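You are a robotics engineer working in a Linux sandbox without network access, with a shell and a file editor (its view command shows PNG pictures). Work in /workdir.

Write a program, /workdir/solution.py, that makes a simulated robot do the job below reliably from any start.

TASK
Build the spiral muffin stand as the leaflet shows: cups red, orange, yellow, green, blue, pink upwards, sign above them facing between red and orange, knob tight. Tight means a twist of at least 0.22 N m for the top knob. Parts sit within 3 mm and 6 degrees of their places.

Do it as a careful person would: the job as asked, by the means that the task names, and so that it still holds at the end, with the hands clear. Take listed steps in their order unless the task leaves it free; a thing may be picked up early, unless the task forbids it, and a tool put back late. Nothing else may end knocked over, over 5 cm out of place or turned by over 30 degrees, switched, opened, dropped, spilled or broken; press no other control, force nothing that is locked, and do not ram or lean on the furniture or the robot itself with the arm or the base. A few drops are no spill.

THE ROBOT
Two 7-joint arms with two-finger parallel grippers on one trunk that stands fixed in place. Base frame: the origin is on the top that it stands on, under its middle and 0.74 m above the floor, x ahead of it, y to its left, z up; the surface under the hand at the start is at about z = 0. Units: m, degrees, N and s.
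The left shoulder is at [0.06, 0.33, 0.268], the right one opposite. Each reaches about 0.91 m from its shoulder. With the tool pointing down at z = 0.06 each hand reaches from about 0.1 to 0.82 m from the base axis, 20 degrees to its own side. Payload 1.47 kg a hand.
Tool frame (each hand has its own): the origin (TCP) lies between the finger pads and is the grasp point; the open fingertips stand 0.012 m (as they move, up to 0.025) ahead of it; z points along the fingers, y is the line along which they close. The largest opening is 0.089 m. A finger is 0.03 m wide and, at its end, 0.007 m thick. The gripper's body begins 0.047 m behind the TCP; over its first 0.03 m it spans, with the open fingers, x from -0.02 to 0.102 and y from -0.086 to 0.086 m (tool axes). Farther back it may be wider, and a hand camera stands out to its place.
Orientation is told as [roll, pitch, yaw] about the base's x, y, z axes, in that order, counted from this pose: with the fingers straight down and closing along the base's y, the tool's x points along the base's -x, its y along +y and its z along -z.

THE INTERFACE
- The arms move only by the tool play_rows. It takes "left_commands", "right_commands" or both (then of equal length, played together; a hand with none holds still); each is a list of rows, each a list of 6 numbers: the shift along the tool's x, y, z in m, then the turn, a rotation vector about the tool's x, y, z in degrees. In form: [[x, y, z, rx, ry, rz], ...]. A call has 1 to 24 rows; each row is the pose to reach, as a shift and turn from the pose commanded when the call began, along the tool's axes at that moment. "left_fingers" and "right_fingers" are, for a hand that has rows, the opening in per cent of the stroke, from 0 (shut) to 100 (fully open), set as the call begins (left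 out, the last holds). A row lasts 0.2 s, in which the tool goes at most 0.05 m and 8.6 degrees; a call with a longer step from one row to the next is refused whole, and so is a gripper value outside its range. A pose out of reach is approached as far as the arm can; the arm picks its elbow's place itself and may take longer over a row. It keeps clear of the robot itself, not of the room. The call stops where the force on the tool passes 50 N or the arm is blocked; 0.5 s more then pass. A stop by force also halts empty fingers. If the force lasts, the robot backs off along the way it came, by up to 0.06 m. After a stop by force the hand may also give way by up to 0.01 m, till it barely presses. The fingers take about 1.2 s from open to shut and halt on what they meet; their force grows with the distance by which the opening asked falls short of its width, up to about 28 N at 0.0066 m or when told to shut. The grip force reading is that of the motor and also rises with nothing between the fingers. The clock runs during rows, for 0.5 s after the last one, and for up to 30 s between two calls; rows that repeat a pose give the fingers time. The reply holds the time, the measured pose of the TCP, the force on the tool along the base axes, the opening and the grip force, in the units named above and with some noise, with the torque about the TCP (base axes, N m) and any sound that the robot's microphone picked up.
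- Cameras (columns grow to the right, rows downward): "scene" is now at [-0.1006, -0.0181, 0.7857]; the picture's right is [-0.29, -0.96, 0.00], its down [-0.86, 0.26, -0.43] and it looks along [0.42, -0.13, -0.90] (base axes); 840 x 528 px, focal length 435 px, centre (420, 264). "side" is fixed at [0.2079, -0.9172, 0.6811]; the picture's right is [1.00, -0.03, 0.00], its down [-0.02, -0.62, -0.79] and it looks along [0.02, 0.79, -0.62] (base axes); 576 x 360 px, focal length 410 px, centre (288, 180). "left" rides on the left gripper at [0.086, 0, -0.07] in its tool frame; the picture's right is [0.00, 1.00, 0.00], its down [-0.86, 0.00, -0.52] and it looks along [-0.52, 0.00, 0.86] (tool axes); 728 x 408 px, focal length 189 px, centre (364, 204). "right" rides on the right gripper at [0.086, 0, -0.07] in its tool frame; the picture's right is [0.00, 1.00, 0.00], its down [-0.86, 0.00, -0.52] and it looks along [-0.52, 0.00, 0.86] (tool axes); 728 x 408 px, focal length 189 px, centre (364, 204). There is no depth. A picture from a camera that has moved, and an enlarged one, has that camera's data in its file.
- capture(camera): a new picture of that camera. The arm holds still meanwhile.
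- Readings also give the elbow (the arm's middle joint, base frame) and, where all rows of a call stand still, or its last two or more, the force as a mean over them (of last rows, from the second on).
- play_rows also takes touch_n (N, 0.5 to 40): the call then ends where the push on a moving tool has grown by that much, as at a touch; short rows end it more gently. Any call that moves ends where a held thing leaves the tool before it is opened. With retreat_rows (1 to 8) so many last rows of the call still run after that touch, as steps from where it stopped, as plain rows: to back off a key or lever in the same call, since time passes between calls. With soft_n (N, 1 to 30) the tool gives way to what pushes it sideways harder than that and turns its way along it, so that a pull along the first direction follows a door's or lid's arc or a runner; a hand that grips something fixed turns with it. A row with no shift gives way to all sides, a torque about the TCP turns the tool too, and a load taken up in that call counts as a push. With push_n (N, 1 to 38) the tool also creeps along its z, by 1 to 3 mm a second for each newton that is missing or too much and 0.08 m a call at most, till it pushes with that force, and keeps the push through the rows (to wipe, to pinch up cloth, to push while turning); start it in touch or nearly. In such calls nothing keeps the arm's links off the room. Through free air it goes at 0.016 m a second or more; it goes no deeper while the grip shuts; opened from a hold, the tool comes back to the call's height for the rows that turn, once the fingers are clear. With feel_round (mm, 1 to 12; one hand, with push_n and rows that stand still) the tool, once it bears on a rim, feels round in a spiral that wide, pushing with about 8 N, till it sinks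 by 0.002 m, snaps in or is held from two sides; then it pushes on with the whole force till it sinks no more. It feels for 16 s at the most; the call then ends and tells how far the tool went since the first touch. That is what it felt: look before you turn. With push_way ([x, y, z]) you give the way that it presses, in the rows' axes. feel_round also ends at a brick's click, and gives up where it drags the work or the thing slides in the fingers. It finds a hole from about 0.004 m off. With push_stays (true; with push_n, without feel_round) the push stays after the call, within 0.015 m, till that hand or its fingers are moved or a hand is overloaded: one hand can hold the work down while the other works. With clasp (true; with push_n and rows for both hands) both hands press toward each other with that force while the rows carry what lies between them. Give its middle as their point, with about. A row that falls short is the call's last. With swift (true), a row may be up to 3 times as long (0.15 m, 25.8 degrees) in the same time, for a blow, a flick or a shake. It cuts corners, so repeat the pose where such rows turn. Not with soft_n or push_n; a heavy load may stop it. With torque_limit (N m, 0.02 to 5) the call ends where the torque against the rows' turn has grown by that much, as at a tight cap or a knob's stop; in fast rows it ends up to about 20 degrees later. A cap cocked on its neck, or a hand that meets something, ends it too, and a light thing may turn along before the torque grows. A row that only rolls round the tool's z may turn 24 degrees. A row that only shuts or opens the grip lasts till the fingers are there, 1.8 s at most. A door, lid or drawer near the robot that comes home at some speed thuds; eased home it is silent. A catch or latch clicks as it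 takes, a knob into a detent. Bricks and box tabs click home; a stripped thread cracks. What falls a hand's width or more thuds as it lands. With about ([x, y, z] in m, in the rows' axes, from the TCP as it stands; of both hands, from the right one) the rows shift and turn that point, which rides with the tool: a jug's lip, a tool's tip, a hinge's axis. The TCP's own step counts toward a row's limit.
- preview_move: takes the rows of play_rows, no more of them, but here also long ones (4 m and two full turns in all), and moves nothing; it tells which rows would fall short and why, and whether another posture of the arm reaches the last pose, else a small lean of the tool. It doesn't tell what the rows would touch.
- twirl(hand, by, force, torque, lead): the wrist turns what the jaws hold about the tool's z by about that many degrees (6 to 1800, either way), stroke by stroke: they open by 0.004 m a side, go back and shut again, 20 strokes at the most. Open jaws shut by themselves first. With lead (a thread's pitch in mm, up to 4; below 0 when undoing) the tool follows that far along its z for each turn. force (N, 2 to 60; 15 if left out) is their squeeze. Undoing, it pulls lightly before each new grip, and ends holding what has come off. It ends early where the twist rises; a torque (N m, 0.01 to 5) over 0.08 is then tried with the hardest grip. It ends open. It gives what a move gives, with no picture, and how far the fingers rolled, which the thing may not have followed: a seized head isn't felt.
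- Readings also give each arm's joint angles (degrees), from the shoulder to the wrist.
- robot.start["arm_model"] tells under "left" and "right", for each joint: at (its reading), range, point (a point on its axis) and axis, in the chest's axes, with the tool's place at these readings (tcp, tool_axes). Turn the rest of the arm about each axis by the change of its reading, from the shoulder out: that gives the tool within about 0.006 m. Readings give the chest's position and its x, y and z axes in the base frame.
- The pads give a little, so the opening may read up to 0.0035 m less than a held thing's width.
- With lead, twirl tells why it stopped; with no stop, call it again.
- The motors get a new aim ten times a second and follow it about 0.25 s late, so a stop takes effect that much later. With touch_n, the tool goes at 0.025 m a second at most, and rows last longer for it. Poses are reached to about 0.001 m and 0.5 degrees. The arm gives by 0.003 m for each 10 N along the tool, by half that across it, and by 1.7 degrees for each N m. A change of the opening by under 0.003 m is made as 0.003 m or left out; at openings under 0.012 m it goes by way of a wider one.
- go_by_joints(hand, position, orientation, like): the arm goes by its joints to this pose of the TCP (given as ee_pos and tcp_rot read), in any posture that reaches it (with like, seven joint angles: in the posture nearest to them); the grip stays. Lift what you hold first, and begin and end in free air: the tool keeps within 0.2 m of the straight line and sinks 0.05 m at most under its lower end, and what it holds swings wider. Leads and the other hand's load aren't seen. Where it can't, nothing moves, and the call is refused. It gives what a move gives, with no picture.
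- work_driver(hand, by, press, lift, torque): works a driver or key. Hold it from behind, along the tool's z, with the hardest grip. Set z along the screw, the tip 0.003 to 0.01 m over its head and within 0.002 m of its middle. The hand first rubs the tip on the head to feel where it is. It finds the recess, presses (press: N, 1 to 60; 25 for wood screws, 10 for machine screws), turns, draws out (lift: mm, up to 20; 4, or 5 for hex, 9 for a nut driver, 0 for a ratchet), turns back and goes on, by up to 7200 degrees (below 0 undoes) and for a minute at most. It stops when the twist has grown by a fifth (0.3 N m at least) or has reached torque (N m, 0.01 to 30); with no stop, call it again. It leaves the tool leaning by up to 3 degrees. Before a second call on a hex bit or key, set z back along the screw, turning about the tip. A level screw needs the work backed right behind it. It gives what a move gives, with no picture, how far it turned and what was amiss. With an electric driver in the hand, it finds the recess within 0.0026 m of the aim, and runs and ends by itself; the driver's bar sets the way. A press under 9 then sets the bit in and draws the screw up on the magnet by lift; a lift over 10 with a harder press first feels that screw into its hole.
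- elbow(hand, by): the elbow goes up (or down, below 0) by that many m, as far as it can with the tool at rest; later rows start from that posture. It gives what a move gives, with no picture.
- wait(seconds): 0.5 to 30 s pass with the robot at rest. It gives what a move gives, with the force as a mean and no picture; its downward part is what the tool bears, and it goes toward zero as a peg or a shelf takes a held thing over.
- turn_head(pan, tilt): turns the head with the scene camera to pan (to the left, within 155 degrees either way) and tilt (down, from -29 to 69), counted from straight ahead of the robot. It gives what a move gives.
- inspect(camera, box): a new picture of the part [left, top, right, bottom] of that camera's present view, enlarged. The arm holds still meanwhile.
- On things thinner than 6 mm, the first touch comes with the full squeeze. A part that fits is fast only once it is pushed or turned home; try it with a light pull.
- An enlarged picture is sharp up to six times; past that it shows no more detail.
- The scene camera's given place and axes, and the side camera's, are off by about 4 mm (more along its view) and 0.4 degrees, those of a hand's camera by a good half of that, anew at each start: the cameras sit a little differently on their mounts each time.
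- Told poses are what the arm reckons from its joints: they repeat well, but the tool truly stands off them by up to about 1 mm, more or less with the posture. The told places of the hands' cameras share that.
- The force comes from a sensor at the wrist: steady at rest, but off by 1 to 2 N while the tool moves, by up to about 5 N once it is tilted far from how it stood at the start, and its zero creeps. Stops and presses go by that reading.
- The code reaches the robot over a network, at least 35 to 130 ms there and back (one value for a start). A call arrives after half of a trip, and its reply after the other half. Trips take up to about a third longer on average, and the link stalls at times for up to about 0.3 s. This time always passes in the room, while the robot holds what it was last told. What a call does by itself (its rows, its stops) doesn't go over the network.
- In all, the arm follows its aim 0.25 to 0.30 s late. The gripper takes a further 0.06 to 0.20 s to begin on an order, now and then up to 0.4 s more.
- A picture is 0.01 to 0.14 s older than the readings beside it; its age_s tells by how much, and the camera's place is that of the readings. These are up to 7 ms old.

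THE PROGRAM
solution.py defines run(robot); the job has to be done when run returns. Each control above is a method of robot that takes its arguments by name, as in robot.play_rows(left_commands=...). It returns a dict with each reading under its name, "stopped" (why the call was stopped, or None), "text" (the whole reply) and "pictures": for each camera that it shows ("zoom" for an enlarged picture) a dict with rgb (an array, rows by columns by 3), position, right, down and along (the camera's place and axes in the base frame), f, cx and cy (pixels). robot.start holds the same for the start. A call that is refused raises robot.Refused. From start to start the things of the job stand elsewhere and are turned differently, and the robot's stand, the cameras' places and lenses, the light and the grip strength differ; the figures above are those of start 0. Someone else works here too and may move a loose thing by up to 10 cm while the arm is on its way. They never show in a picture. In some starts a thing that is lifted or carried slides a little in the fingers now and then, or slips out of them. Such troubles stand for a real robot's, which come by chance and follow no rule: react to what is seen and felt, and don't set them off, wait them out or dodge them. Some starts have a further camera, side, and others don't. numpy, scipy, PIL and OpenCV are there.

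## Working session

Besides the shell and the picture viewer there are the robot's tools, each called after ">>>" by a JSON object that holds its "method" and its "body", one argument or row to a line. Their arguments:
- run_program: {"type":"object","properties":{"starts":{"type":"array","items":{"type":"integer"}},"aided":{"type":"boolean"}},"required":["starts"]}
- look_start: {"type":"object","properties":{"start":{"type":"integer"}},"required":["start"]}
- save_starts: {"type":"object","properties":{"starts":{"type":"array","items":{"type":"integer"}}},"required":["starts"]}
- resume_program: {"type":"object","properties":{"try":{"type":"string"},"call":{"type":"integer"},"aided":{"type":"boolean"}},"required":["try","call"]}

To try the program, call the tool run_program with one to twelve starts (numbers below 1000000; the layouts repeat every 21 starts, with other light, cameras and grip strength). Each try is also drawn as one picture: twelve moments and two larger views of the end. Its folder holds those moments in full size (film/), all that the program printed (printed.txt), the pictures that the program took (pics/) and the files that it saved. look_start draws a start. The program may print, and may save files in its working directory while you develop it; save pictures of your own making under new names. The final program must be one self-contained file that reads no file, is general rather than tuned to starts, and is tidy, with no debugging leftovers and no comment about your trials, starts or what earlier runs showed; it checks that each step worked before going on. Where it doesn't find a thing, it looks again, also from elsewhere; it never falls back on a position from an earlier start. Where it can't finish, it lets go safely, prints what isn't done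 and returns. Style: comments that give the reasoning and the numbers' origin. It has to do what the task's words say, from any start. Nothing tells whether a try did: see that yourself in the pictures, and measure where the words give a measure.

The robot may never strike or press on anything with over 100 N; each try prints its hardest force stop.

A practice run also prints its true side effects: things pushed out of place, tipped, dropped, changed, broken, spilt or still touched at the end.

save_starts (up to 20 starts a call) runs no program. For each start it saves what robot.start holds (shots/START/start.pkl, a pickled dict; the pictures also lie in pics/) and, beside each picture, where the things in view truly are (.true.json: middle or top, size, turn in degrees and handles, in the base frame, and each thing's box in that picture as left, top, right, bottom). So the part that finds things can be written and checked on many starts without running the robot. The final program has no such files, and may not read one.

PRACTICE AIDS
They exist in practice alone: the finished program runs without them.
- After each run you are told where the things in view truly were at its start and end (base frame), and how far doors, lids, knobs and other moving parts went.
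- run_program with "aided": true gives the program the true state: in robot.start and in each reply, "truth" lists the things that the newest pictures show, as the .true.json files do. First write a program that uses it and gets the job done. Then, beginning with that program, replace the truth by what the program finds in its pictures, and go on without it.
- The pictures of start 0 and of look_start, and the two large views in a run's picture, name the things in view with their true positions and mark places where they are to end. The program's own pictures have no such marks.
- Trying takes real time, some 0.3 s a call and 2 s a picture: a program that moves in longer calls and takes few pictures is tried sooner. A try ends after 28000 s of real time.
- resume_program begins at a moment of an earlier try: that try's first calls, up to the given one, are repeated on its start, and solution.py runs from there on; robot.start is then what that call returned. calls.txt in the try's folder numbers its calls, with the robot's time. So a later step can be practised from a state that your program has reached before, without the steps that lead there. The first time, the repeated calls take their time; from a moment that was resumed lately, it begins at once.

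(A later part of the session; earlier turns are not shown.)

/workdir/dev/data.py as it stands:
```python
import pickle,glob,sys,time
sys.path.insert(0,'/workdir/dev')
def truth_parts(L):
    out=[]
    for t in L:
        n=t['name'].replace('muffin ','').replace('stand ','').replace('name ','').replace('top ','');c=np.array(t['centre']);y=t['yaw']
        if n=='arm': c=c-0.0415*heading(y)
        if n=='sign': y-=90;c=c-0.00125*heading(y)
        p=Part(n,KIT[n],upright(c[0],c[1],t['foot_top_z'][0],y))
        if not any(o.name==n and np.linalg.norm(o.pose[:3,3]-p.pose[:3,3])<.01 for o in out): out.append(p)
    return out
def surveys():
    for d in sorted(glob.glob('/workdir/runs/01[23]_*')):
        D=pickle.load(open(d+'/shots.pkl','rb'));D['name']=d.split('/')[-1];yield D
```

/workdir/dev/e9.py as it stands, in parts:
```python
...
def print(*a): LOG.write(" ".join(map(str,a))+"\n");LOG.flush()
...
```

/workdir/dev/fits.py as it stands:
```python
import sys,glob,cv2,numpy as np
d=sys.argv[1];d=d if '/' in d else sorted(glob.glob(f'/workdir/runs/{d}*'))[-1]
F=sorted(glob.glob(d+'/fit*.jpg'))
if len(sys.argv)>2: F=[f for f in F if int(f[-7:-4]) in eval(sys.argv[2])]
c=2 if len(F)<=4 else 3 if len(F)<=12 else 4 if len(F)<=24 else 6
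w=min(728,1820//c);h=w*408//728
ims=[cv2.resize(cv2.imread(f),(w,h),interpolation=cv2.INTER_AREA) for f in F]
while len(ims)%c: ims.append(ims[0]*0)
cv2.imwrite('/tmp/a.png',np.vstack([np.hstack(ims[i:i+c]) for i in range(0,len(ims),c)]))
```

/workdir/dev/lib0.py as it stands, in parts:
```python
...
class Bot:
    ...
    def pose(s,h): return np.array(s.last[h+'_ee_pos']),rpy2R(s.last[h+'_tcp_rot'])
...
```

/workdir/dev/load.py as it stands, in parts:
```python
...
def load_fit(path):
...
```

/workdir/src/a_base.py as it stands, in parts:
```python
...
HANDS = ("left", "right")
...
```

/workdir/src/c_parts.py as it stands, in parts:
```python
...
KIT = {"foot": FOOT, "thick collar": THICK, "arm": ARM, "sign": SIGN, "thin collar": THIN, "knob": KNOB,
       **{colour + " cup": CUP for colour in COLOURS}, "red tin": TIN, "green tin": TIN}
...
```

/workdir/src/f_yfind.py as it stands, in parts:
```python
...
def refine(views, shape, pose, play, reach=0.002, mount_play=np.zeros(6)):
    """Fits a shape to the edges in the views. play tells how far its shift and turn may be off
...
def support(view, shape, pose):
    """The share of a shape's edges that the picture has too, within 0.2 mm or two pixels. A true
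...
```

View /tmp/a.png

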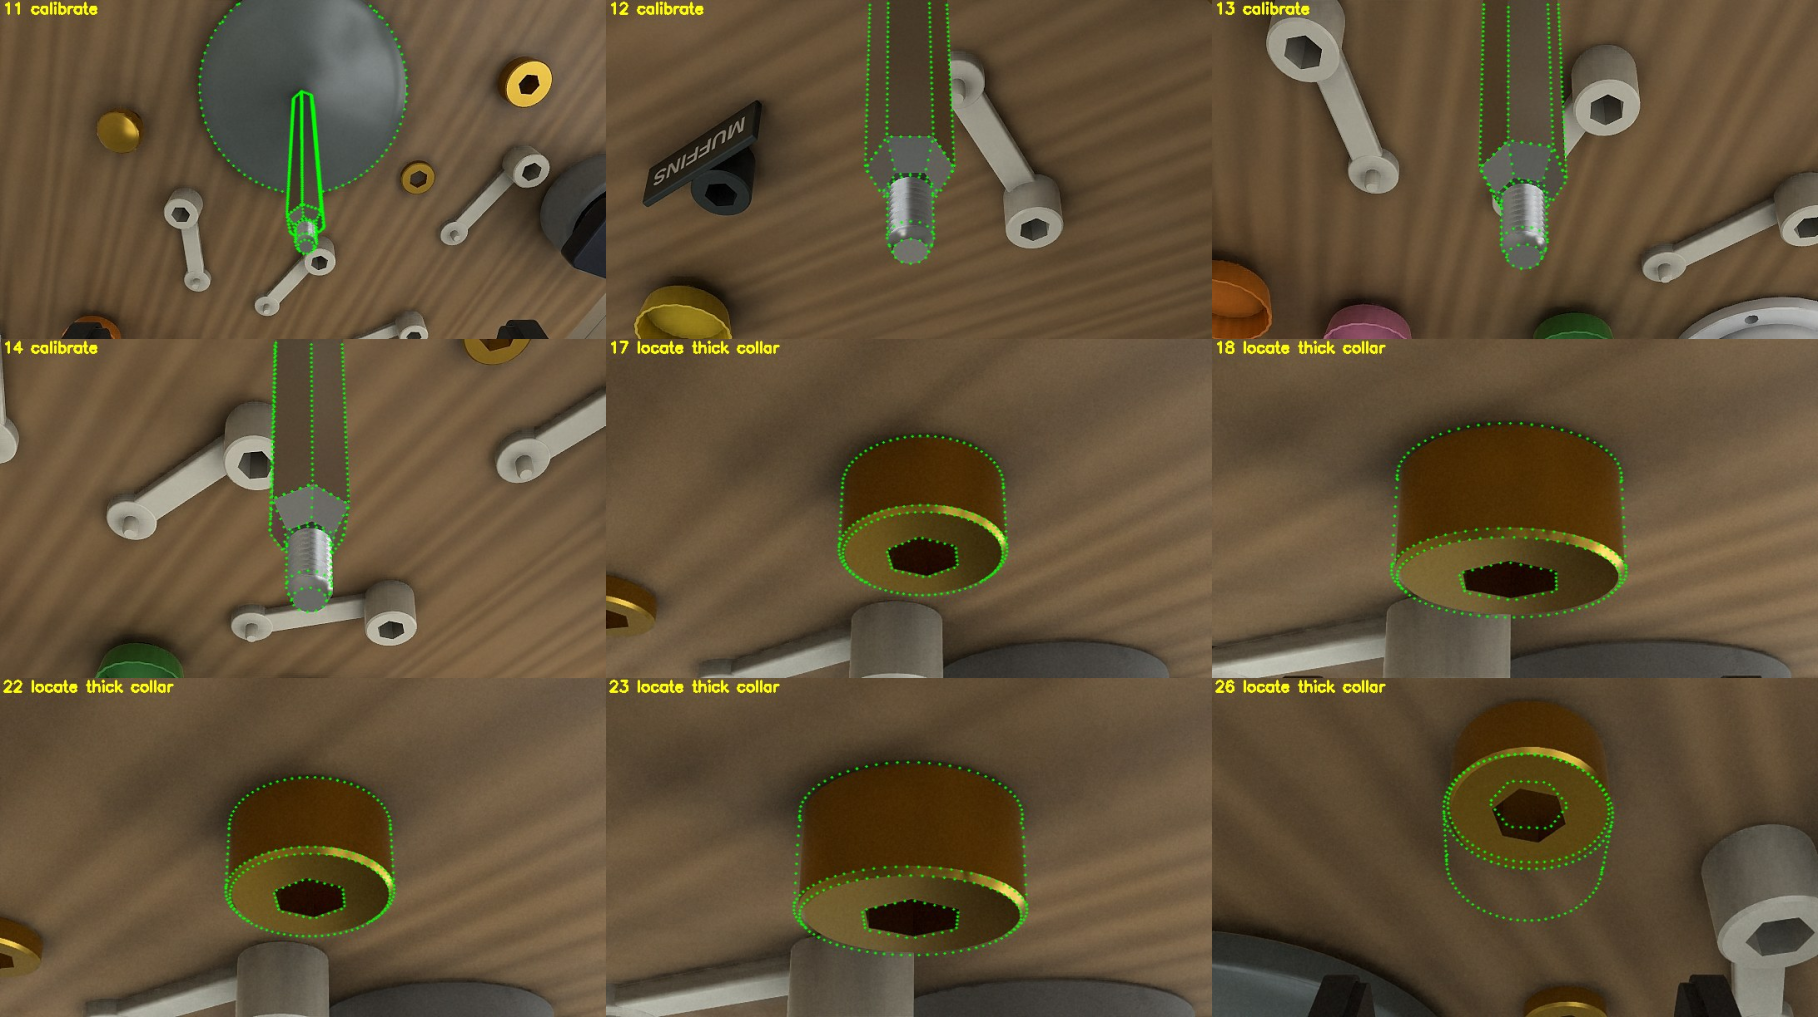

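```bash
cd /workdir; cat dev/h13.py; cat > dev/h14.py <<'E'
exec(open('/workdir/dev/load.py').read())
import sys,glob
for d in sorted(glob.glob('/workdir/runs/'+sys.argv[1]+'*')):
    out=[]
    for f in sorted(glob.glob(d+'/fit*.pkl')):
        D=pickle.load(open(f,'rb'))
        if not D['tag'].startswith('locate'): continue
        D=load_fit(f);v=D['views'][0];sh=D['shape'].members[0][0];P=D['pose']
        name=D['tag'][7:];k=KIT[name]
        s0=support(v,sh,P)
        Q=refine([v],sh,P,np.array([.003,.003,.001,0,0,5*bool(k.period)]))[0]
        c=(Q-P)[:3,3]*1000
        out.append((name,v.camera,s0,support(v,sh,Q),*c,v.pose[2,3]))
        if s0<0.6 or len(sys.argv)>2: print(d[-7:],f[-7:-4],name,v.camera,'%.2f -> %.2f'%(s0,support(v,sh,Q)),c.round(2),'eye z %.3f'%v.pose[2,3])
    for h in HANDS:
        A=np.array([o[2:] for o in out if o[1]==h])
        if len(A): print('  ==',d[-7:],h,len(A),'s0 %.2f s1 %.2f z %.2f sd %.2f'%(np.median(A[:,0]),np.median(A[:,1]),np.median(A[:,4]),A[:,4].std()))
E
python dev/h14.py 039
```

```text
exec(open('/workdir/dev/load.py').read())
import glob,sys,collections
from multiprocessing import Pool
cv2.setNumThreads(1)
def one(f):
    if not pickle.load(open(f,'rb'))['tag'].startswith(('locate','seat','cup')): return
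    D=load_fit(f);v=D['views'][0];S=D['shape'];tag=D['tag']
    p=refine([v],S,D['pose'],np.array([.001,.001,0 if tag[0]=='l' else .001,0,0,1]))[0]
    return tag.split()[0]+' '+(tag.split()[-1] if 'collar' not in tag else tag.split()[1]),support(v,S,p),f
R=collections.defaultdict(list)
for r in filter(None,Pool(2).map(one,sorted(glob.glob('/workdir/runs/'+sys.argv[1]+'*/fit*.pkl')))): R[r[0]].append(r[1:])
for k in sorted(R): print(k,len(R[k]),'med %.2f'%np.median([s for s,_ in R[k]]),' '.join('%.2f(%s/%s)'%(s,f.split('/')[-2][-2:],f[-7:-4]) for s,f in sorted(R[k])[:8]))
  == start26 left 12 s0 0.89 s1 0.89 z -0.02 sd 0.34
  == start26 right 22 s0 0.86 s1 0.93 z -0.49 sd 0.45
  == start34 left 16 s0 0.92 s1 0.93 z 0.24 sd 0.30
  == start34 right 18 s0 0.88 s1 0.92 z -0.15 sd 0.17
start37 046 arm right 0.12 -> 0.12 [ 0.06  0.3  -0.09] eye z 0.079
start37 049 arm right 0.30 -> 0.77 [-1.18 -0.5   0.36] eye z 0.127
start37 052 arm right 0.26 -> 0.73 [-2.85 -0.17  0.12] eye z 0.127
start37 055 arm right 0.20 -> 0.18 [-0.81  0.05 -0.12] eye z 0.192
start37 056 arm right 0.15 -> 0.15 [-0.36  0.16 -0.12] eye z 0.179
  == start37 left 8 s0 0.86 s1 0.86 z 0.09 sd 0.15
  == start37 right 34 s0 0.91 s1 0.91 z -0.06 sd 0.26
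  == start42 left 10 s0 0.96 s1 0.96 z 0.10 sd 0.27
  == start42 right 22 s0 0.93 s1 0.93 z -0.01 sd 0.31
start44 018 thick collar right 0.10 -> 0.12 [0.12 0.02 0.17] eye z 0.063
  == start44 left 6 s0 0.91 s1 0.94 z -0.28 sd 0.11
  == start44 right 30 s0 0.91 s1 0.92 z -0.00 sd 0.33
  == start46 left 26 s0 0.90 s1 0.92 z -0.15 sd 0.25
  == start46 right 6 s0 0.94 s1 0.95 z -0.05 sd 0.24
start48 052 arm right 0.03 -> 0.03 [-0.   -0.04  0.03] eye z 0.093
start48 071 arm right 0.47 -> 0.49 [ 0.46 -0.49  0.48] eye z 0.193
start48 072 arm right 0.44 -> 0.44 [ 0.38 -0.46  0.66] eye z 0.179
start48 075 arm right 0.13 -> 0.27 [0.92 0.07 1.11] eye z 0.142
start48 076 arm right 0.14 -> 0.23 [0.64 0.21 1.2 ] eye z 0.130
  == start48 left 24 s0 0.90 s1 0.93 z -0.21 sd 0.28
  == start48 right 19 s0 0.88 s1 0.89 z 0.47 sd 0.36
start50 038 arm left 0.07 -> 0.07 [0.11 0.12 0.  ] eye z 0.097
  == start50 left 1 s0 0.07 s1 0.07 z 0.00 sd 0.00
  == start50 right 10 s0 0.84 s1 0.87 z -0.48 sd 0.14
start51 017 thick collar left 0.30 -> 0.26 [ 0.06  0.12 -0.03] eye z 0.089
  == start51 left 3 s0 0.81 s1 0.82 z 0.32 sd 0.17
  == start51 right 32 s0 0.93 s1 0.95 z -0.12 sd 0.27
start52 051 arm left 0.07 -> 0.07 [-0.22  0.14 -0.14] eye z 0.079
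  == start52 left 32 s0 0.90 s1 0.91 z 0.15 sd 0.30
  == start52 right 6 s0 0.92 s1 0.96 z -0.25 sd 0.39
  == start56 left 4 s0 0.91 s1 0.91 z 0.16 sd 0.23
  == start56 right 34 s0 0.90 s1 0.91 z 0.07 sd 0.32
start60 018 thick collar left 0.39 -> 0.98 [-2.5   2.26 -1.61] eye z 0.062
start60 022 thick collar left 0.55 -> 0.97 [-1.49  1.56 -1.57] eye z 0.086
start60 023 thick collar left 0.44 -> 0.99 [-2.47  2.06 -1.51] eye z 0.063
start60 026 thick collar left 0.33 -> 0.32 [-0.35 -0.35 -0.06] eye z 0.125
start60 031 thick collar left 0.39 -> 0.98 [-2.35  2.02 -1.45] eye z 0.061
start60 035 thick collar left 0.30 -> 0.30 [-0.58 -0.85  0.42] eye z 0.126
start60 039 thick collar left 0.59 -> 0.98 [-1.4   1.48 -1.48] eye z 0.087
start60 040 thick collar left 0.40 -> 0.98 [-2.71  2.34 -1.67] eye z 0.062
start60 044 thick collar left 0.33 -> 0.36 [-0.23 -0.22 -0.04] eye z 0.126
start60 049 thick collar left 0.39 -> 0.98 [-2.52  2.23 -1.57] eye z 0.062
  == start60 left 13 s0 0.40 s1 0.98 z -1.46 sd 0.69
```

```bash
cd /workdir; cut -c1-230 runs/039_start37/log.txt | grep -v -e route -e spiral -e feel -e "  run" | sed -n '/ 37[0-9]\.[0-9] #/,/ 6[0-9][0-9]\.[0-9] #/p' | head -50; python dev/fits.py 039_start37 "range(45,59)"
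```

```text
 376.7 #272 locate arm <455.7 -242.5 0.0 y-24.5 l0.0> 0.8329 moved [-1.31 -0.32 0.00 mm 0.00 0.00 -0.15] 
 378.8 #274 locate arm <458.8 -245.1 0.0 y-20.5 l0.0> 0.1247 moved [3.85 -1.11 0.00 mm 0.00 0.00 3.95] 
 378.8 #274 TROUBLE the arm is not where it was seen
 402.7 #294 stock 2 views; missing [] errors [] fallen [('arm', 2, '<293.8 -367.3 0.0 y24.0 l0.0>'), ('arm', 2, '<156.2 -460.6 0.0 y3.9 l0.0>')]
 402.7 #294 PLAN arm right 3.709 <293.8 -367.3 0.0 y24.0 l0.0> grasp [-0.309 0 -0.9511]
 421.6 #300 locate arm <293.2 -366.4 0.0 y23.9 l0.0> 0.388 moved [-0.11 1.03 0.00 mm 0.00 0.00 -0.16] 
 421.6 #300 TROUBLE the arm is not where it was seen
 441.6 #314    swing off left [-90 -20 0 55 0 145 0] [-86 -20 -2 55 -1 145 2]
 444.8 #318 stock 2 views; missing [] errors [] fallen [('arm', 2, '<156.4 -460.7 0.0 y3.9 l0.0>')]
 444.8 #318 PLAN arm right 4.514 <156.4 -460.7 0.0 y3.9 l0.0> grasp [-0.309 0 -0.9511]
 465.6 #321    swing off right [22 -84 -65 170 -62 106 9] [19 -80 -63 171 -60 102 7]
 465.6 #324 locate arm <155.2 -461.8 0.0 y3.9 l0.0> 0.4396 moved [-1.26 -1.02 0.00 mm 0.00 0.00 0.03] 
 465.6 #324 TROUBLE the arm is not where it was seen
 485.7 #339    swing off left [-90 -20 0 55 0 145 0] [-86 -20 -2 55 -1 145 2]
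 488.9 #343 stock 2 views; missing [] errors [] fallen [('arm', 2, '<66.3 -466.5 0.0 y-176.1 l0.0>')]
 488.9 #343 PLAN arm right 2.788 <66.3 -466.5 0.0 y-176.1 l0.0> grasp [0.8829 -0 -0.4695]
 513.0 #352 locate arm <63.5 -468.2 0.0 y-175.8 l0.0> 0.5917 moved [2.95 1.56 0.00 mm 0.00 0.00 0.27] 
 514.9 #354 locate arm <63.2 -468.2 0.0 y-175.9 l0.0> 0.5431 moved [0.26 -0.03 0.00 mm 0.00 0.00 -0.09] 
 519.6 #356 gripped 0.0248 27.9 [0.3 -0.2 -0.2] off [-0.52 -0.14 0.03 mm 0.19 0.00 0.01]
 519.6 #356 TROUBLE the fingers did not close on the arm
 547.8 #377 stock 2 views; missing [] errors [] fallen []
 547.8 #377 PLAN arm right 2.84 <152.5 -461.5 0.0 y-176.0 l0.0> grasp [-0.4716 -0.3957 -0.788]
 574.1 #386 locate arm <151.8 -461.9 0.0 y-175.9 l0.0> 0.8415 moved [0.70 0.37 0.00 mm 0.00 0.00 0.10] 
 576.2 #388 locate arm <151.8 -461.7 0.0 y-175.9 l0.0> 0.8361 moved [0.04 -0.23 0.00 mm 0.00 0.00 -0.01] 
 580.6 #390 gripped 0.0296 28.1 [-0.1 -0.4 -0.2] off [0.32 0.11 0.47 mm 0.15 -0.00 -0.07]
 588.3 #394    swing off right [56 -9 -58 123 6 129 -13] [51 -8 -53 124 6 129 -14]
 590.7 #395    swing off right [96 -31 -35 117 -6 144 -11] [92 -30 -32 117 -7 144 -14]
 593.6 #397    swing off right [152 -69 -37 131 -40 147 -5] [148 -66 -36 132 -41 144 -10]
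 595.2 #401 in hand arm [0.45 0.19 -0.53 mm 0.01 0.16 -0.37] 0.7868 0.0292 
 598.3 #403 in hand arm [0.20 0.20 -0.14 mm -0.01 -0.08 -0.20] 0.8278 0.0292 
 598.3 #403 line up arm [-0.36 0.06 -0.06 mm 0.00 0.00 -0.14] 0.8614 0.8532
 633.4 #431 seat arm [-0.44 -0.09 -0.39 mm -0.00 0.26 -1.33] 0.8417 
```

View /tmp/a.png

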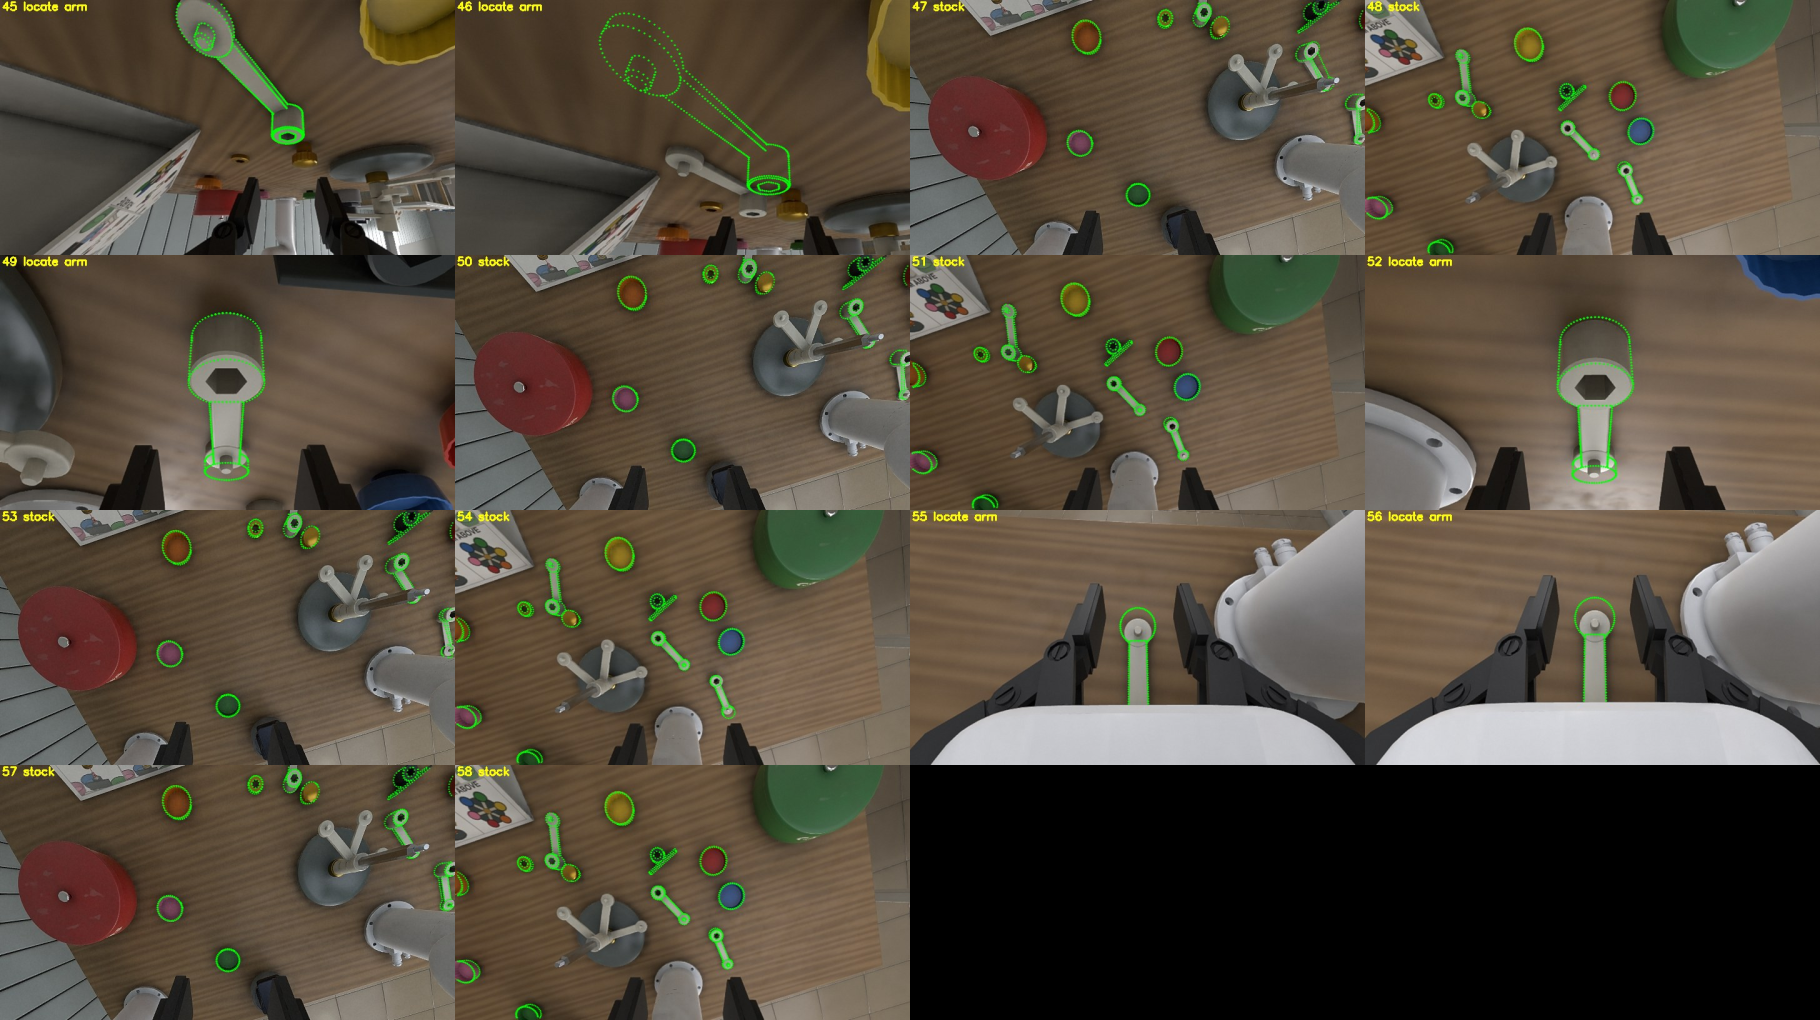

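```bash
cd /workdir; cut -c1-230 runs/039_start48/log.txt | grep -v -e route -e spiral -e feel -e "  run" -e "swing off" | awk '$1>455 && $1<800' | head -60; python dev/fits.py 039_start48 "range(67,81)"
```

```text
 464.6 #328 locate arm <173.8 -92.6 0.0 y139.2 l0.0> 0.03325 moved [2.13 -0.65 0.00 mm 0.00 0.00 -0.78] 
 464.6 #328 TROUBLE the arm is not where it was seen
 487.0 #346 stock 2 views; missing [] errors [] fallen []
 487.0 #346 PLAN arm left 1.835 <88.4 -119.3 0.0 y148.3 l0.0> grasp [0.4716 0.3957 -0.788]
 519.6 #357 locate arm <88.8 -122.1 0.0 y148.3 l0.0> 0.9564 moved [-1.80 2.20 0.00 mm 0.00 0.00 -0.01] 
 521.9 #359 locate arm <89.1 -122.1 0.0 y148.4 l0.0> 0.9256 moved [-0.26 -0.14 0.00 mm 0.00 0.00 0.13] 
 526.3 #361 gripped 0.0296 28 [-0.4 0.4 0.8] off [-0.22 0.23 -0.15 mm -0.12 -0.00 0.23]
 534.0 #369 in hand arm [0.07 0.04 -0.18 mm 0.01 0.08 -0.03] 0.8924 0.0296 
 537.3 #371 in hand arm [0.10 -0.14 -0.12 mm 0.01 0.10 -0.07] 0.9211 0.0296 
 537.3 #371 line up arm [0.70 0.29 -0.22 mm 0.00 0.00 -0.03] 0.8729 0.8436
 564.0 #392 seat arm [-0.19 -0.14 -0.69 mm 0.00 0.92 -1.31] 0.8411 
 566.2 #393 PLAN arm left 2.012 <144.9 -175.3 0.0 y-149.1 l0.0> grasp [0.6063 -0.1069 -0.788]
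 574.2 #399 locate arm <146.0 -178.0 0.0 y-148.9 l0.0> 0.8722 moved [0.36 2.83 0.00 mm 0.00 0.00 0.14] 
 576.4 #401 locate arm <146.4 -177.9 0.0 y-148.9 l0.0> 0.9085 moved [-0.29 0.14 0.00 mm 0.00 0.00 0.04] 
 580.9 #403 gripped 0.0296 27.5 [-0.7 0.9 0.6] off [-0.00 -0.22 -0.35 mm -0.28 0.20 0.16]
 582.1 #404    STOP play_rows stopped in row 4 (left hand): the held thing left the tool; the commanded pose is now the measured one
 582.1 #404 TROUBLE the arm slipped out of the fingers
 597.0 #418 stock 2 views; missing [] errors [] fallen [('arm', 2, '<145.2 -174.3 0.0 y37.0 l0.0>')]
 597.0 #418 PLAN arm left 3.043 <145.2 -174.3 0.0 y37.0 l0.0> grasp [-0.2079 0 -0.9781]
 632.0 #429 locate arm <142.7 -178.7 0.0 y37.1 l0.0> 0.709 moved [-4.65 -1.98 0.00 mm 0.00 0.00 0.12] 
 634.1 #431 locate arm <142.5 -178.8 0.0 y37.2 l0.0> 0.684 moved [-0.27 0.02 0.00 mm 0.00 0.00 0.06] 
 638.7 #433 gripped 0.03 28.1 [-0.6 0.3 0.2] off [-0.23 0.10 -0.46 mm -0.12 0.20 0.08]
 677.6 #457 stock 3 views; missing [] errors [] fallen [('arm', 2, '<515.8 -77.3 0.0 y120.1 l0.0>')]
 677.6 #457 PLAN arm right 1.614 <515.8 -77.3 0.0 y120.1 l0.0> grasp [0.8829 -0 -0.4695]
 700.9 #464 locate arm <518.0 -78.5 0.0 y120.1 l0.0> 0.9516 moved [-2.15 -1.37 0.00 mm 0.00 0.00 -0.02] 
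 702.9 #466 locate arm <518.5 -78.0 0.0 y120.2 l0.0> 0.9355 moved [0.15 -0.55 0.00 mm 0.00 0.00 0.09] 
 707.6 #468 gripped 0.03 27.5 [-0.5 0.3 -0.3] off [0.11 0.02 -0.65 mm -0.03 -0.40 0.18]
 753.5 #501 stock 2 views; missing [] errors [] fallen [('arm', 0, '<392.0 282.4 0.0 y2.0 l0.0>')]
 753.5 #501 PLAN arm right 1.162 <392.0 282.4 0.0 y2.0 l0.0> grasp [0.1392 0 -0.9903]
 772.9 #508 locate arm <390.6 283.0 0.0 y1.9 l0.0> 0.8591 moved [-1.35 0.65 0.00 mm 0.00 0.00 -0.10] 
 775.0 #510 locate arm <390.7 282.9 0.0 y1.9 l0.0> 0.7701 moved [0.09 -0.16 0.00 mm 0.00 0.00 0.03] 
 779.6 #512 gripped 0.03 28.2 [-0.3 0.3 0] off [0.63 0.22 0.27 mm -0.17 -0.00 0.19]
```

View /tmp/a.png

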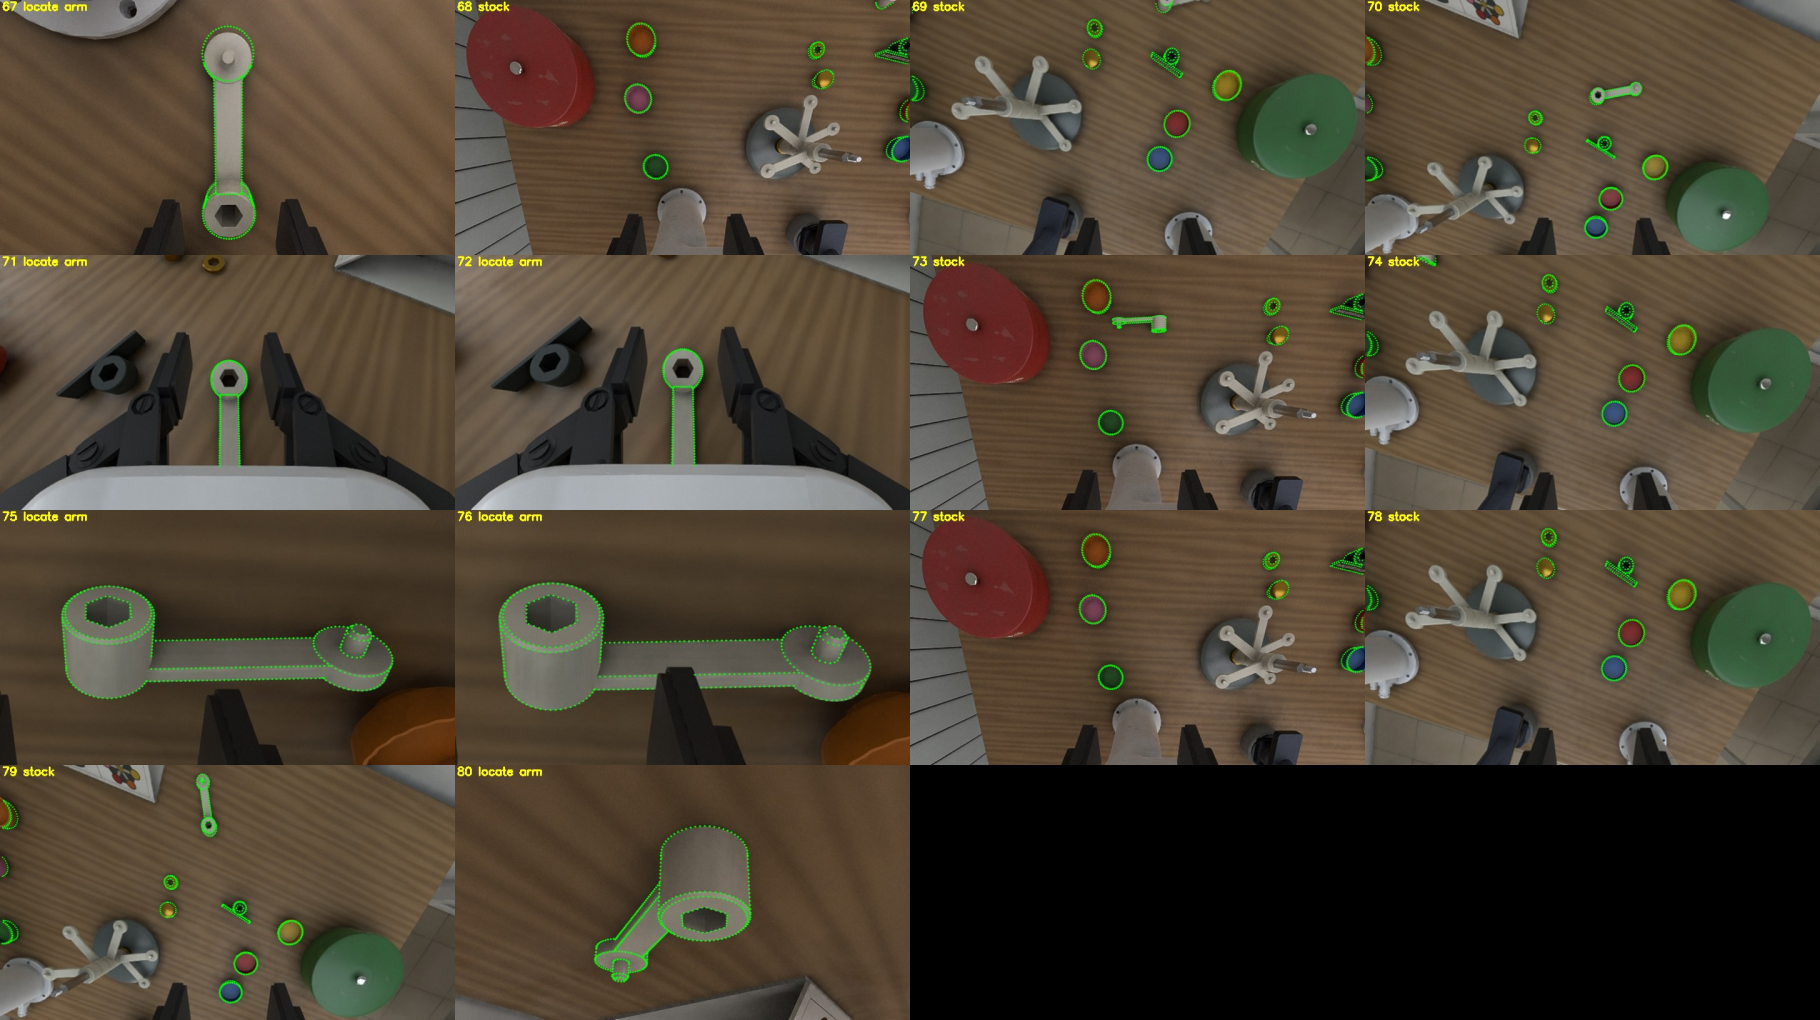

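```bash
cd /workdir; cut -c1-230 runs/039_start50/log.txt | grep -v -e route -e feel -e "  run" -e "swing off" -e "in hand" -e "line up" -e gripped | awk '$1<480' | head -70; ls runs/039_start50/state*; python dev/fits.py 039_start50 "[15,16,39,40,54,55,56,57,58]"
```

```text
  17.2 #14    watch left 0.5661 0.6076 1 0.7486 [-0.002 -0.0041]
  31.3 #33 calibrate left <289.7 -100.2 0.0 y-30.0 l0.0> [923.69 843.09 790.32 mm 0.96 0.86 0.90] [0.66 1.51 -2.32 mm 0.16 -0.24 0.11]
  44.3 #45    watch right 0.6342 0.6418 1 0.7435 [0 -0.003]
  58.2 #64 calibrate right <290.0 -99.7 0.0 y-29.5 l0.0> [881.65 908.05 902.01 mm 0.87 0.78 0.94] [-1.06 -3.17 2.93 mm 0.13 -0.01 0.39]
  61.1 #68 stock 2 views; missing [] errors [] fallen []
  61.1 #68 spiral 0 [0.5, 0.6, 0.5, 0.5, 0.6, 0.4, 0.4]
  61.1 #68 spiral 60 [0.6, 0.4, 0.6, 0.8, 0.6, 0.4, 0.4]
  61.1 #68 spiral 120 [0.5, 0.6, 0.8, 0.6, 0.5, 0.4, 0.4]
  61.1 #68 spiral 180 [0.7, 0.8, 0.6, 0.5, 0.5, 0.4, 0.4]
  61.1 #68 spiral 240 [1.3, 0.7, 0.5, 0.5, 0.4, 0.4, 0.4]
  61.1 #68 spiral 300 [0.8, 0.5, 0.6, 0.5, 0.5, 0.5, 0.4]
  61.1 #68 spiral 0 [0.5, 0.6, 0.5, 0.5, 0.6, 0.4, 0.4]
  61.1 #68 PLAN thick collar right 1.854 <409.7 75.8 0.0 y40.0 l0.0> grasp [0.5947 -0.1593 -0.788]
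  97.1 #75 locate thick collar <409.2 77.4 0.0 y-16.9 l0.0> 0.9526 moved [-1.03 1.33 0.00 mm 0.00 0.00 3.09] 
  99.5 #77 locate thick collar <408.8 77.7 0.0 y-18.3 l0.0> 0.9803 moved [-0.45 0.15 0.00 mm 0.00 0.00 -1.41] 
 142.9 #111 seat thick collar [0.03 -0.03 0.15 mm -0.00 0.02 -0.12] 0.9451 
 146.1 #112 PLAN arm right 1.638 <85.9 139.0 0.0 y-147.0 l0.0> grasp [0.5332 -0.3078 -0.788]
 157.4 #119 locate arm <84.7 139.7 0.0 y-146.5 l0.0> 0.8125 moved [0.61 -1.28 0.00 mm 0.00 0.00 0.51] 
 159.4 #121 locate arm <85.1 139.7 0.0 y-146.6 l0.0> 0.7674 moved [-0.33 0.21 0.00 mm 0.00 0.00 -0.10] 
 206.7 #156 seat arm [-0.24 -0.00 -0.17 mm -0.00 0.56 -0.23] 0.8976 
 209.8 #157 PLAN arm right 1.428 <288.3 50.5 0.0 y116.6 l0.0> grasp [-0.1069 0.6063 -0.788]
 218.7 #164 locate arm <288.3 52.1 0.0 y116.9 l0.0> 0.8582 moved [1.43 -0.68 0.00 mm 0.00 0.00 0.38] 
 220.6 #166 locate arm <288.0 52.5 0.0 y117.0 l0.0> 0.8401 moved [0.50 0.02 0.00 mm 0.00 0.00 0.04] 
 266.6 #202 seat arm [-0.33 0.04 0.44 mm 0.00 1.17 -0.65] 0.8325 
 269.5 #203 PLAN arm left 1.758 <206.3 -236.5 0.0 y-95.4 l0.0> grasp [0 -0.6157 -0.788]
 290.8 #216 locate arm <215.3 -238.4 0.0 y-99.9 l0.0> 0.07329 moved [0.98 9.20 0.00 mm 0.00 0.00 -4.47] 
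 290.8 #216 TROUBLE the arm is not where it was seen
 306.6 #231 stock 2 views; missing [] errors [] fallen [('arm', 2, '<275.8 -236.8 0.0 y107.5 l0.0>'), ('arm', 2, '<248.9 -199.2 0.0 y77.9 l0.0>')]
 306.6 #231 spiral 0 [0.5, 0.6, 0.5, 0.5, 0.6, 0.4, 0.4]
 306.6 #231 PLAN arm right 1.91 <457.6 1.7 0.0 y-104.1 l0.0> grasp [0.3078 0.5332 -0.788]
 329.2 #238 locate arm <455.4 3.2 0.0 y-104.0 l0.0> 0.8712 moved [-0.91 -2.45 0.00 mm 0.00 0.00 0.08] 
 331.2 #240 locate arm <455.8 3.2 0.0 y-103.9 l0.0> 0.7833 moved [-0.09 0.35 0.00 mm 0.00 0.00 0.10] 
 378.3 #276 seat arm [-0.13 -0.12 -0.16 mm 0.00 1.37 -0.44] 0.8458 
 381.0 #277 PLAN arm right 1.866 <52.2 -474.5 0.0 y-30.5 l0.0> grasp [-0.4716 0.3957 -0.788]
 397.9 #287 locate arm <50.8 -475.3 0.0 y-29.8 l0.0> 0.764 moved [-0.88 -1.39 0.00 mm 0.00 0.00 0.63] 
 399.9 #289 locate arm <50.9 -475.0 0.0 y-29.9 l0.0> 0.8305 moved [-0.05 0.28 0.00 mm 0.00 0.00 -0.04] 
 451.4 #327 seat arm [0.19 0.10 -0.43 mm -0.00 0.74 -0.54] 0.9167 
 453.7 #328 TROUBLE no hand can take the arm to its place
 472.7 #342 stock 2 views; missing [] errors [] fallen [('arm', 2, '<275.7 -236.9 0.0 y107.5 l0.0>'), ('arm', 2, '<248.7 -199.4 0.0 y77.9 l0.0>')]
 472.7 #342 spiral 0 [0.5, 0.6, 0.5, 0.5, 0.6, 0.4, 0.4]
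 472.7 #342 TROUBLE no hand can take the arm to its place
runs/039_start50/state068.pkl
runs/039_start50/state112.pkl
runs/039_start50/state157.pkl
runs/039_start50/state203.pkl
runs/039_start50/state231.pkl
runs/039_start50/state277.pkl
runs/039_start50/state328.pkl
runs/039_start50/state342.pkl
runs/039_start50/state356.pkl
runs/039_start50/state370.pkl
runs/039_start50/state384.pkl
runs/039_start50/state398.pkl
runs/039_start50/state412.pkl
runs/039_start50/state426.pkl
```

View /tmp/a.png

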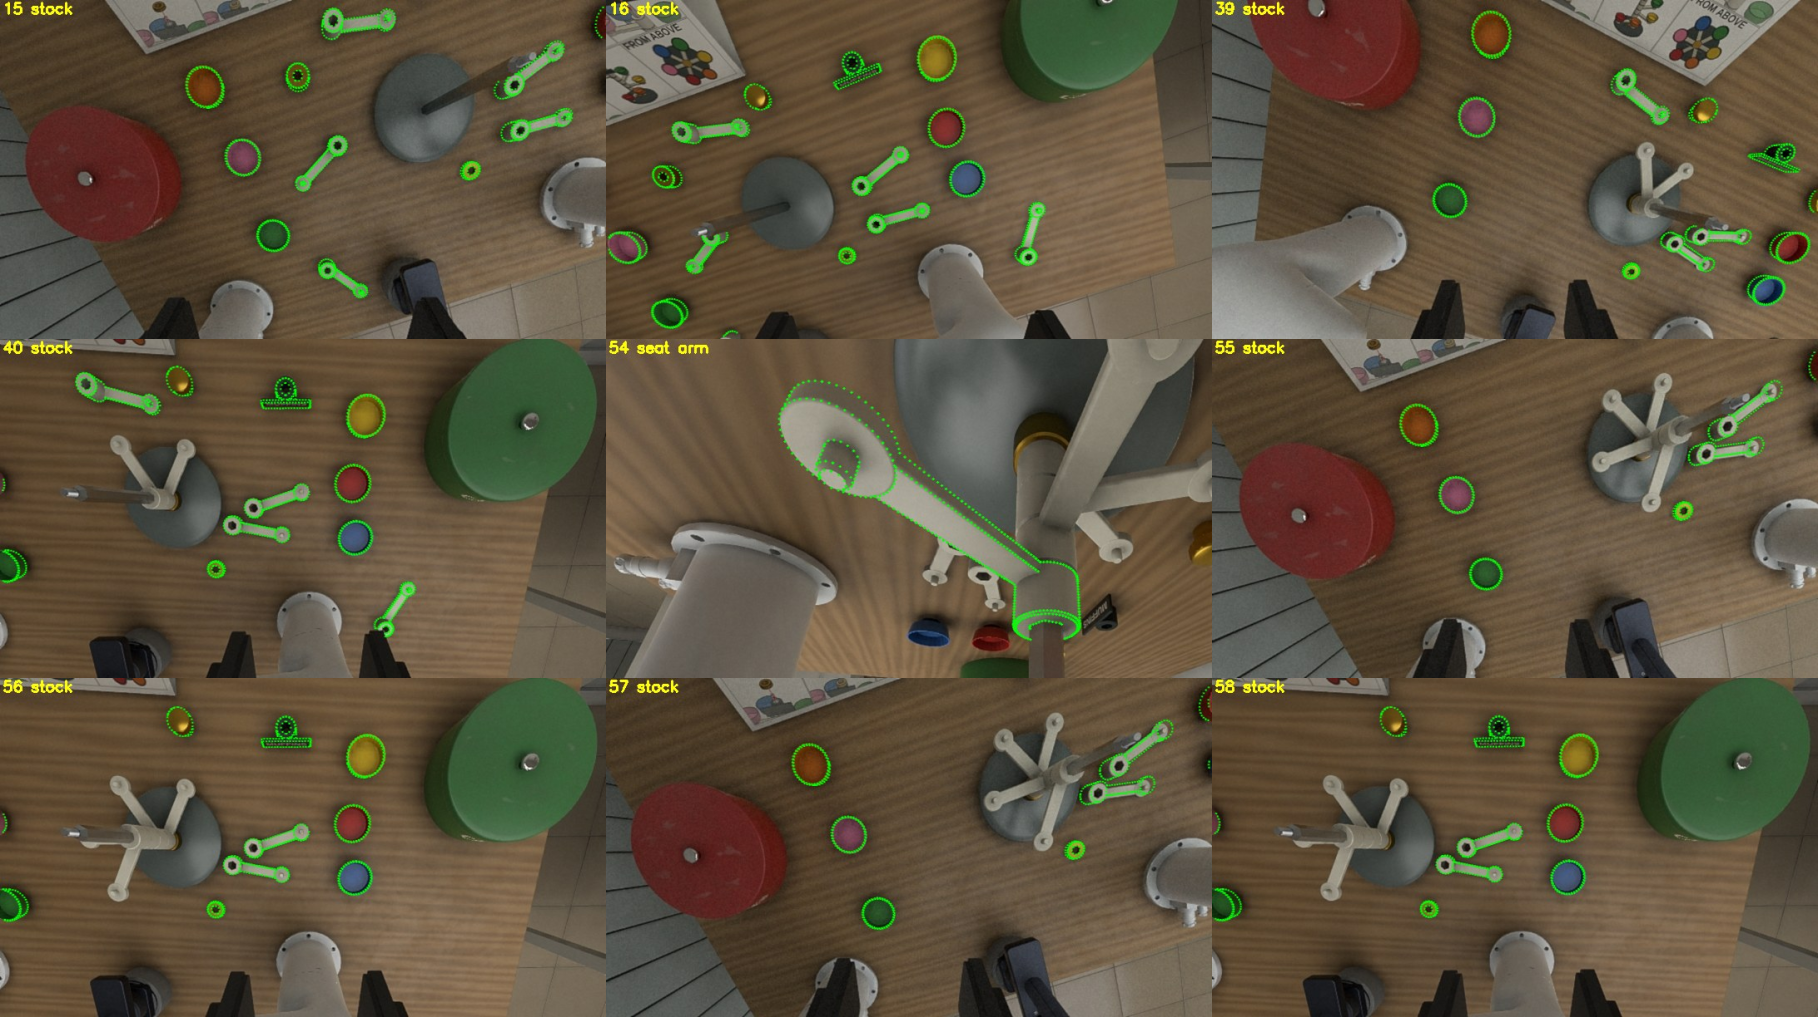

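```bash
cd /workdir; ls runs/039_start50/pics | sed -n '60,80p'; cat runs/039_start50/pics/$(ls runs/039_start50/pics | grep zoom.json | sed -n 20p); echo; sed -n '225,233p' runs/039_start50/calls.txt | cut -c1-200; grep -l "fallen \[(" runs/*/log.txt | while read f; do echo $f $(grep -c "fallen \[(" $f) $(ls $(dirname $f)/pics 2>/dev/null | wc -l); done
```

```text
055_scene.png
056_zoom.json
056_zoom.png
058_scene.json
058_scene.png
059_zoom.json
059_zoom.png
065_scene.json
065_scene.png
066_zoom.json
066_zoom.png
068_scene.json
068_scene.png
069_zoom.json
069_zoom.png
071_scene.json
071_scene.png
072_zoom.json
072_zoom.png
073_right.json
073_right.png
{"position": [0.2076, 0.1447, 0.0972], "right": [0.0503, -0.9988, 0.0001], "down": [-0.3604, -0.018, 0.9326], "along": [-0.9315, -0.0469, -0.3609], "f": 652.9, "cx": 331.2, "cy": 362.7, "age_s": 0.032}
225 300.8 s go_by_joints
226 302.3 s go_by_joints
227 303.6 s go_by_joints
228 305.1 s go_by_joints
229 306.6 s go_by_joints
230 306.7 s capture
231 306.9 s inspect
232 324.6 s play_rows
233 326.5 s go_by_joints
runs/035_start4/log.txt 3 234
runs/037_start11/log.txt 2 172
runs/038_start32/log.txt 1 434
runs/038_start36/log.txt 3 466
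runs/039_start37/log.txt 3 444
runs/039_start48/log.txt 3 478
runs/039_start50/log.txt 8 222
runs/039_start60/log.txt 3 238
```

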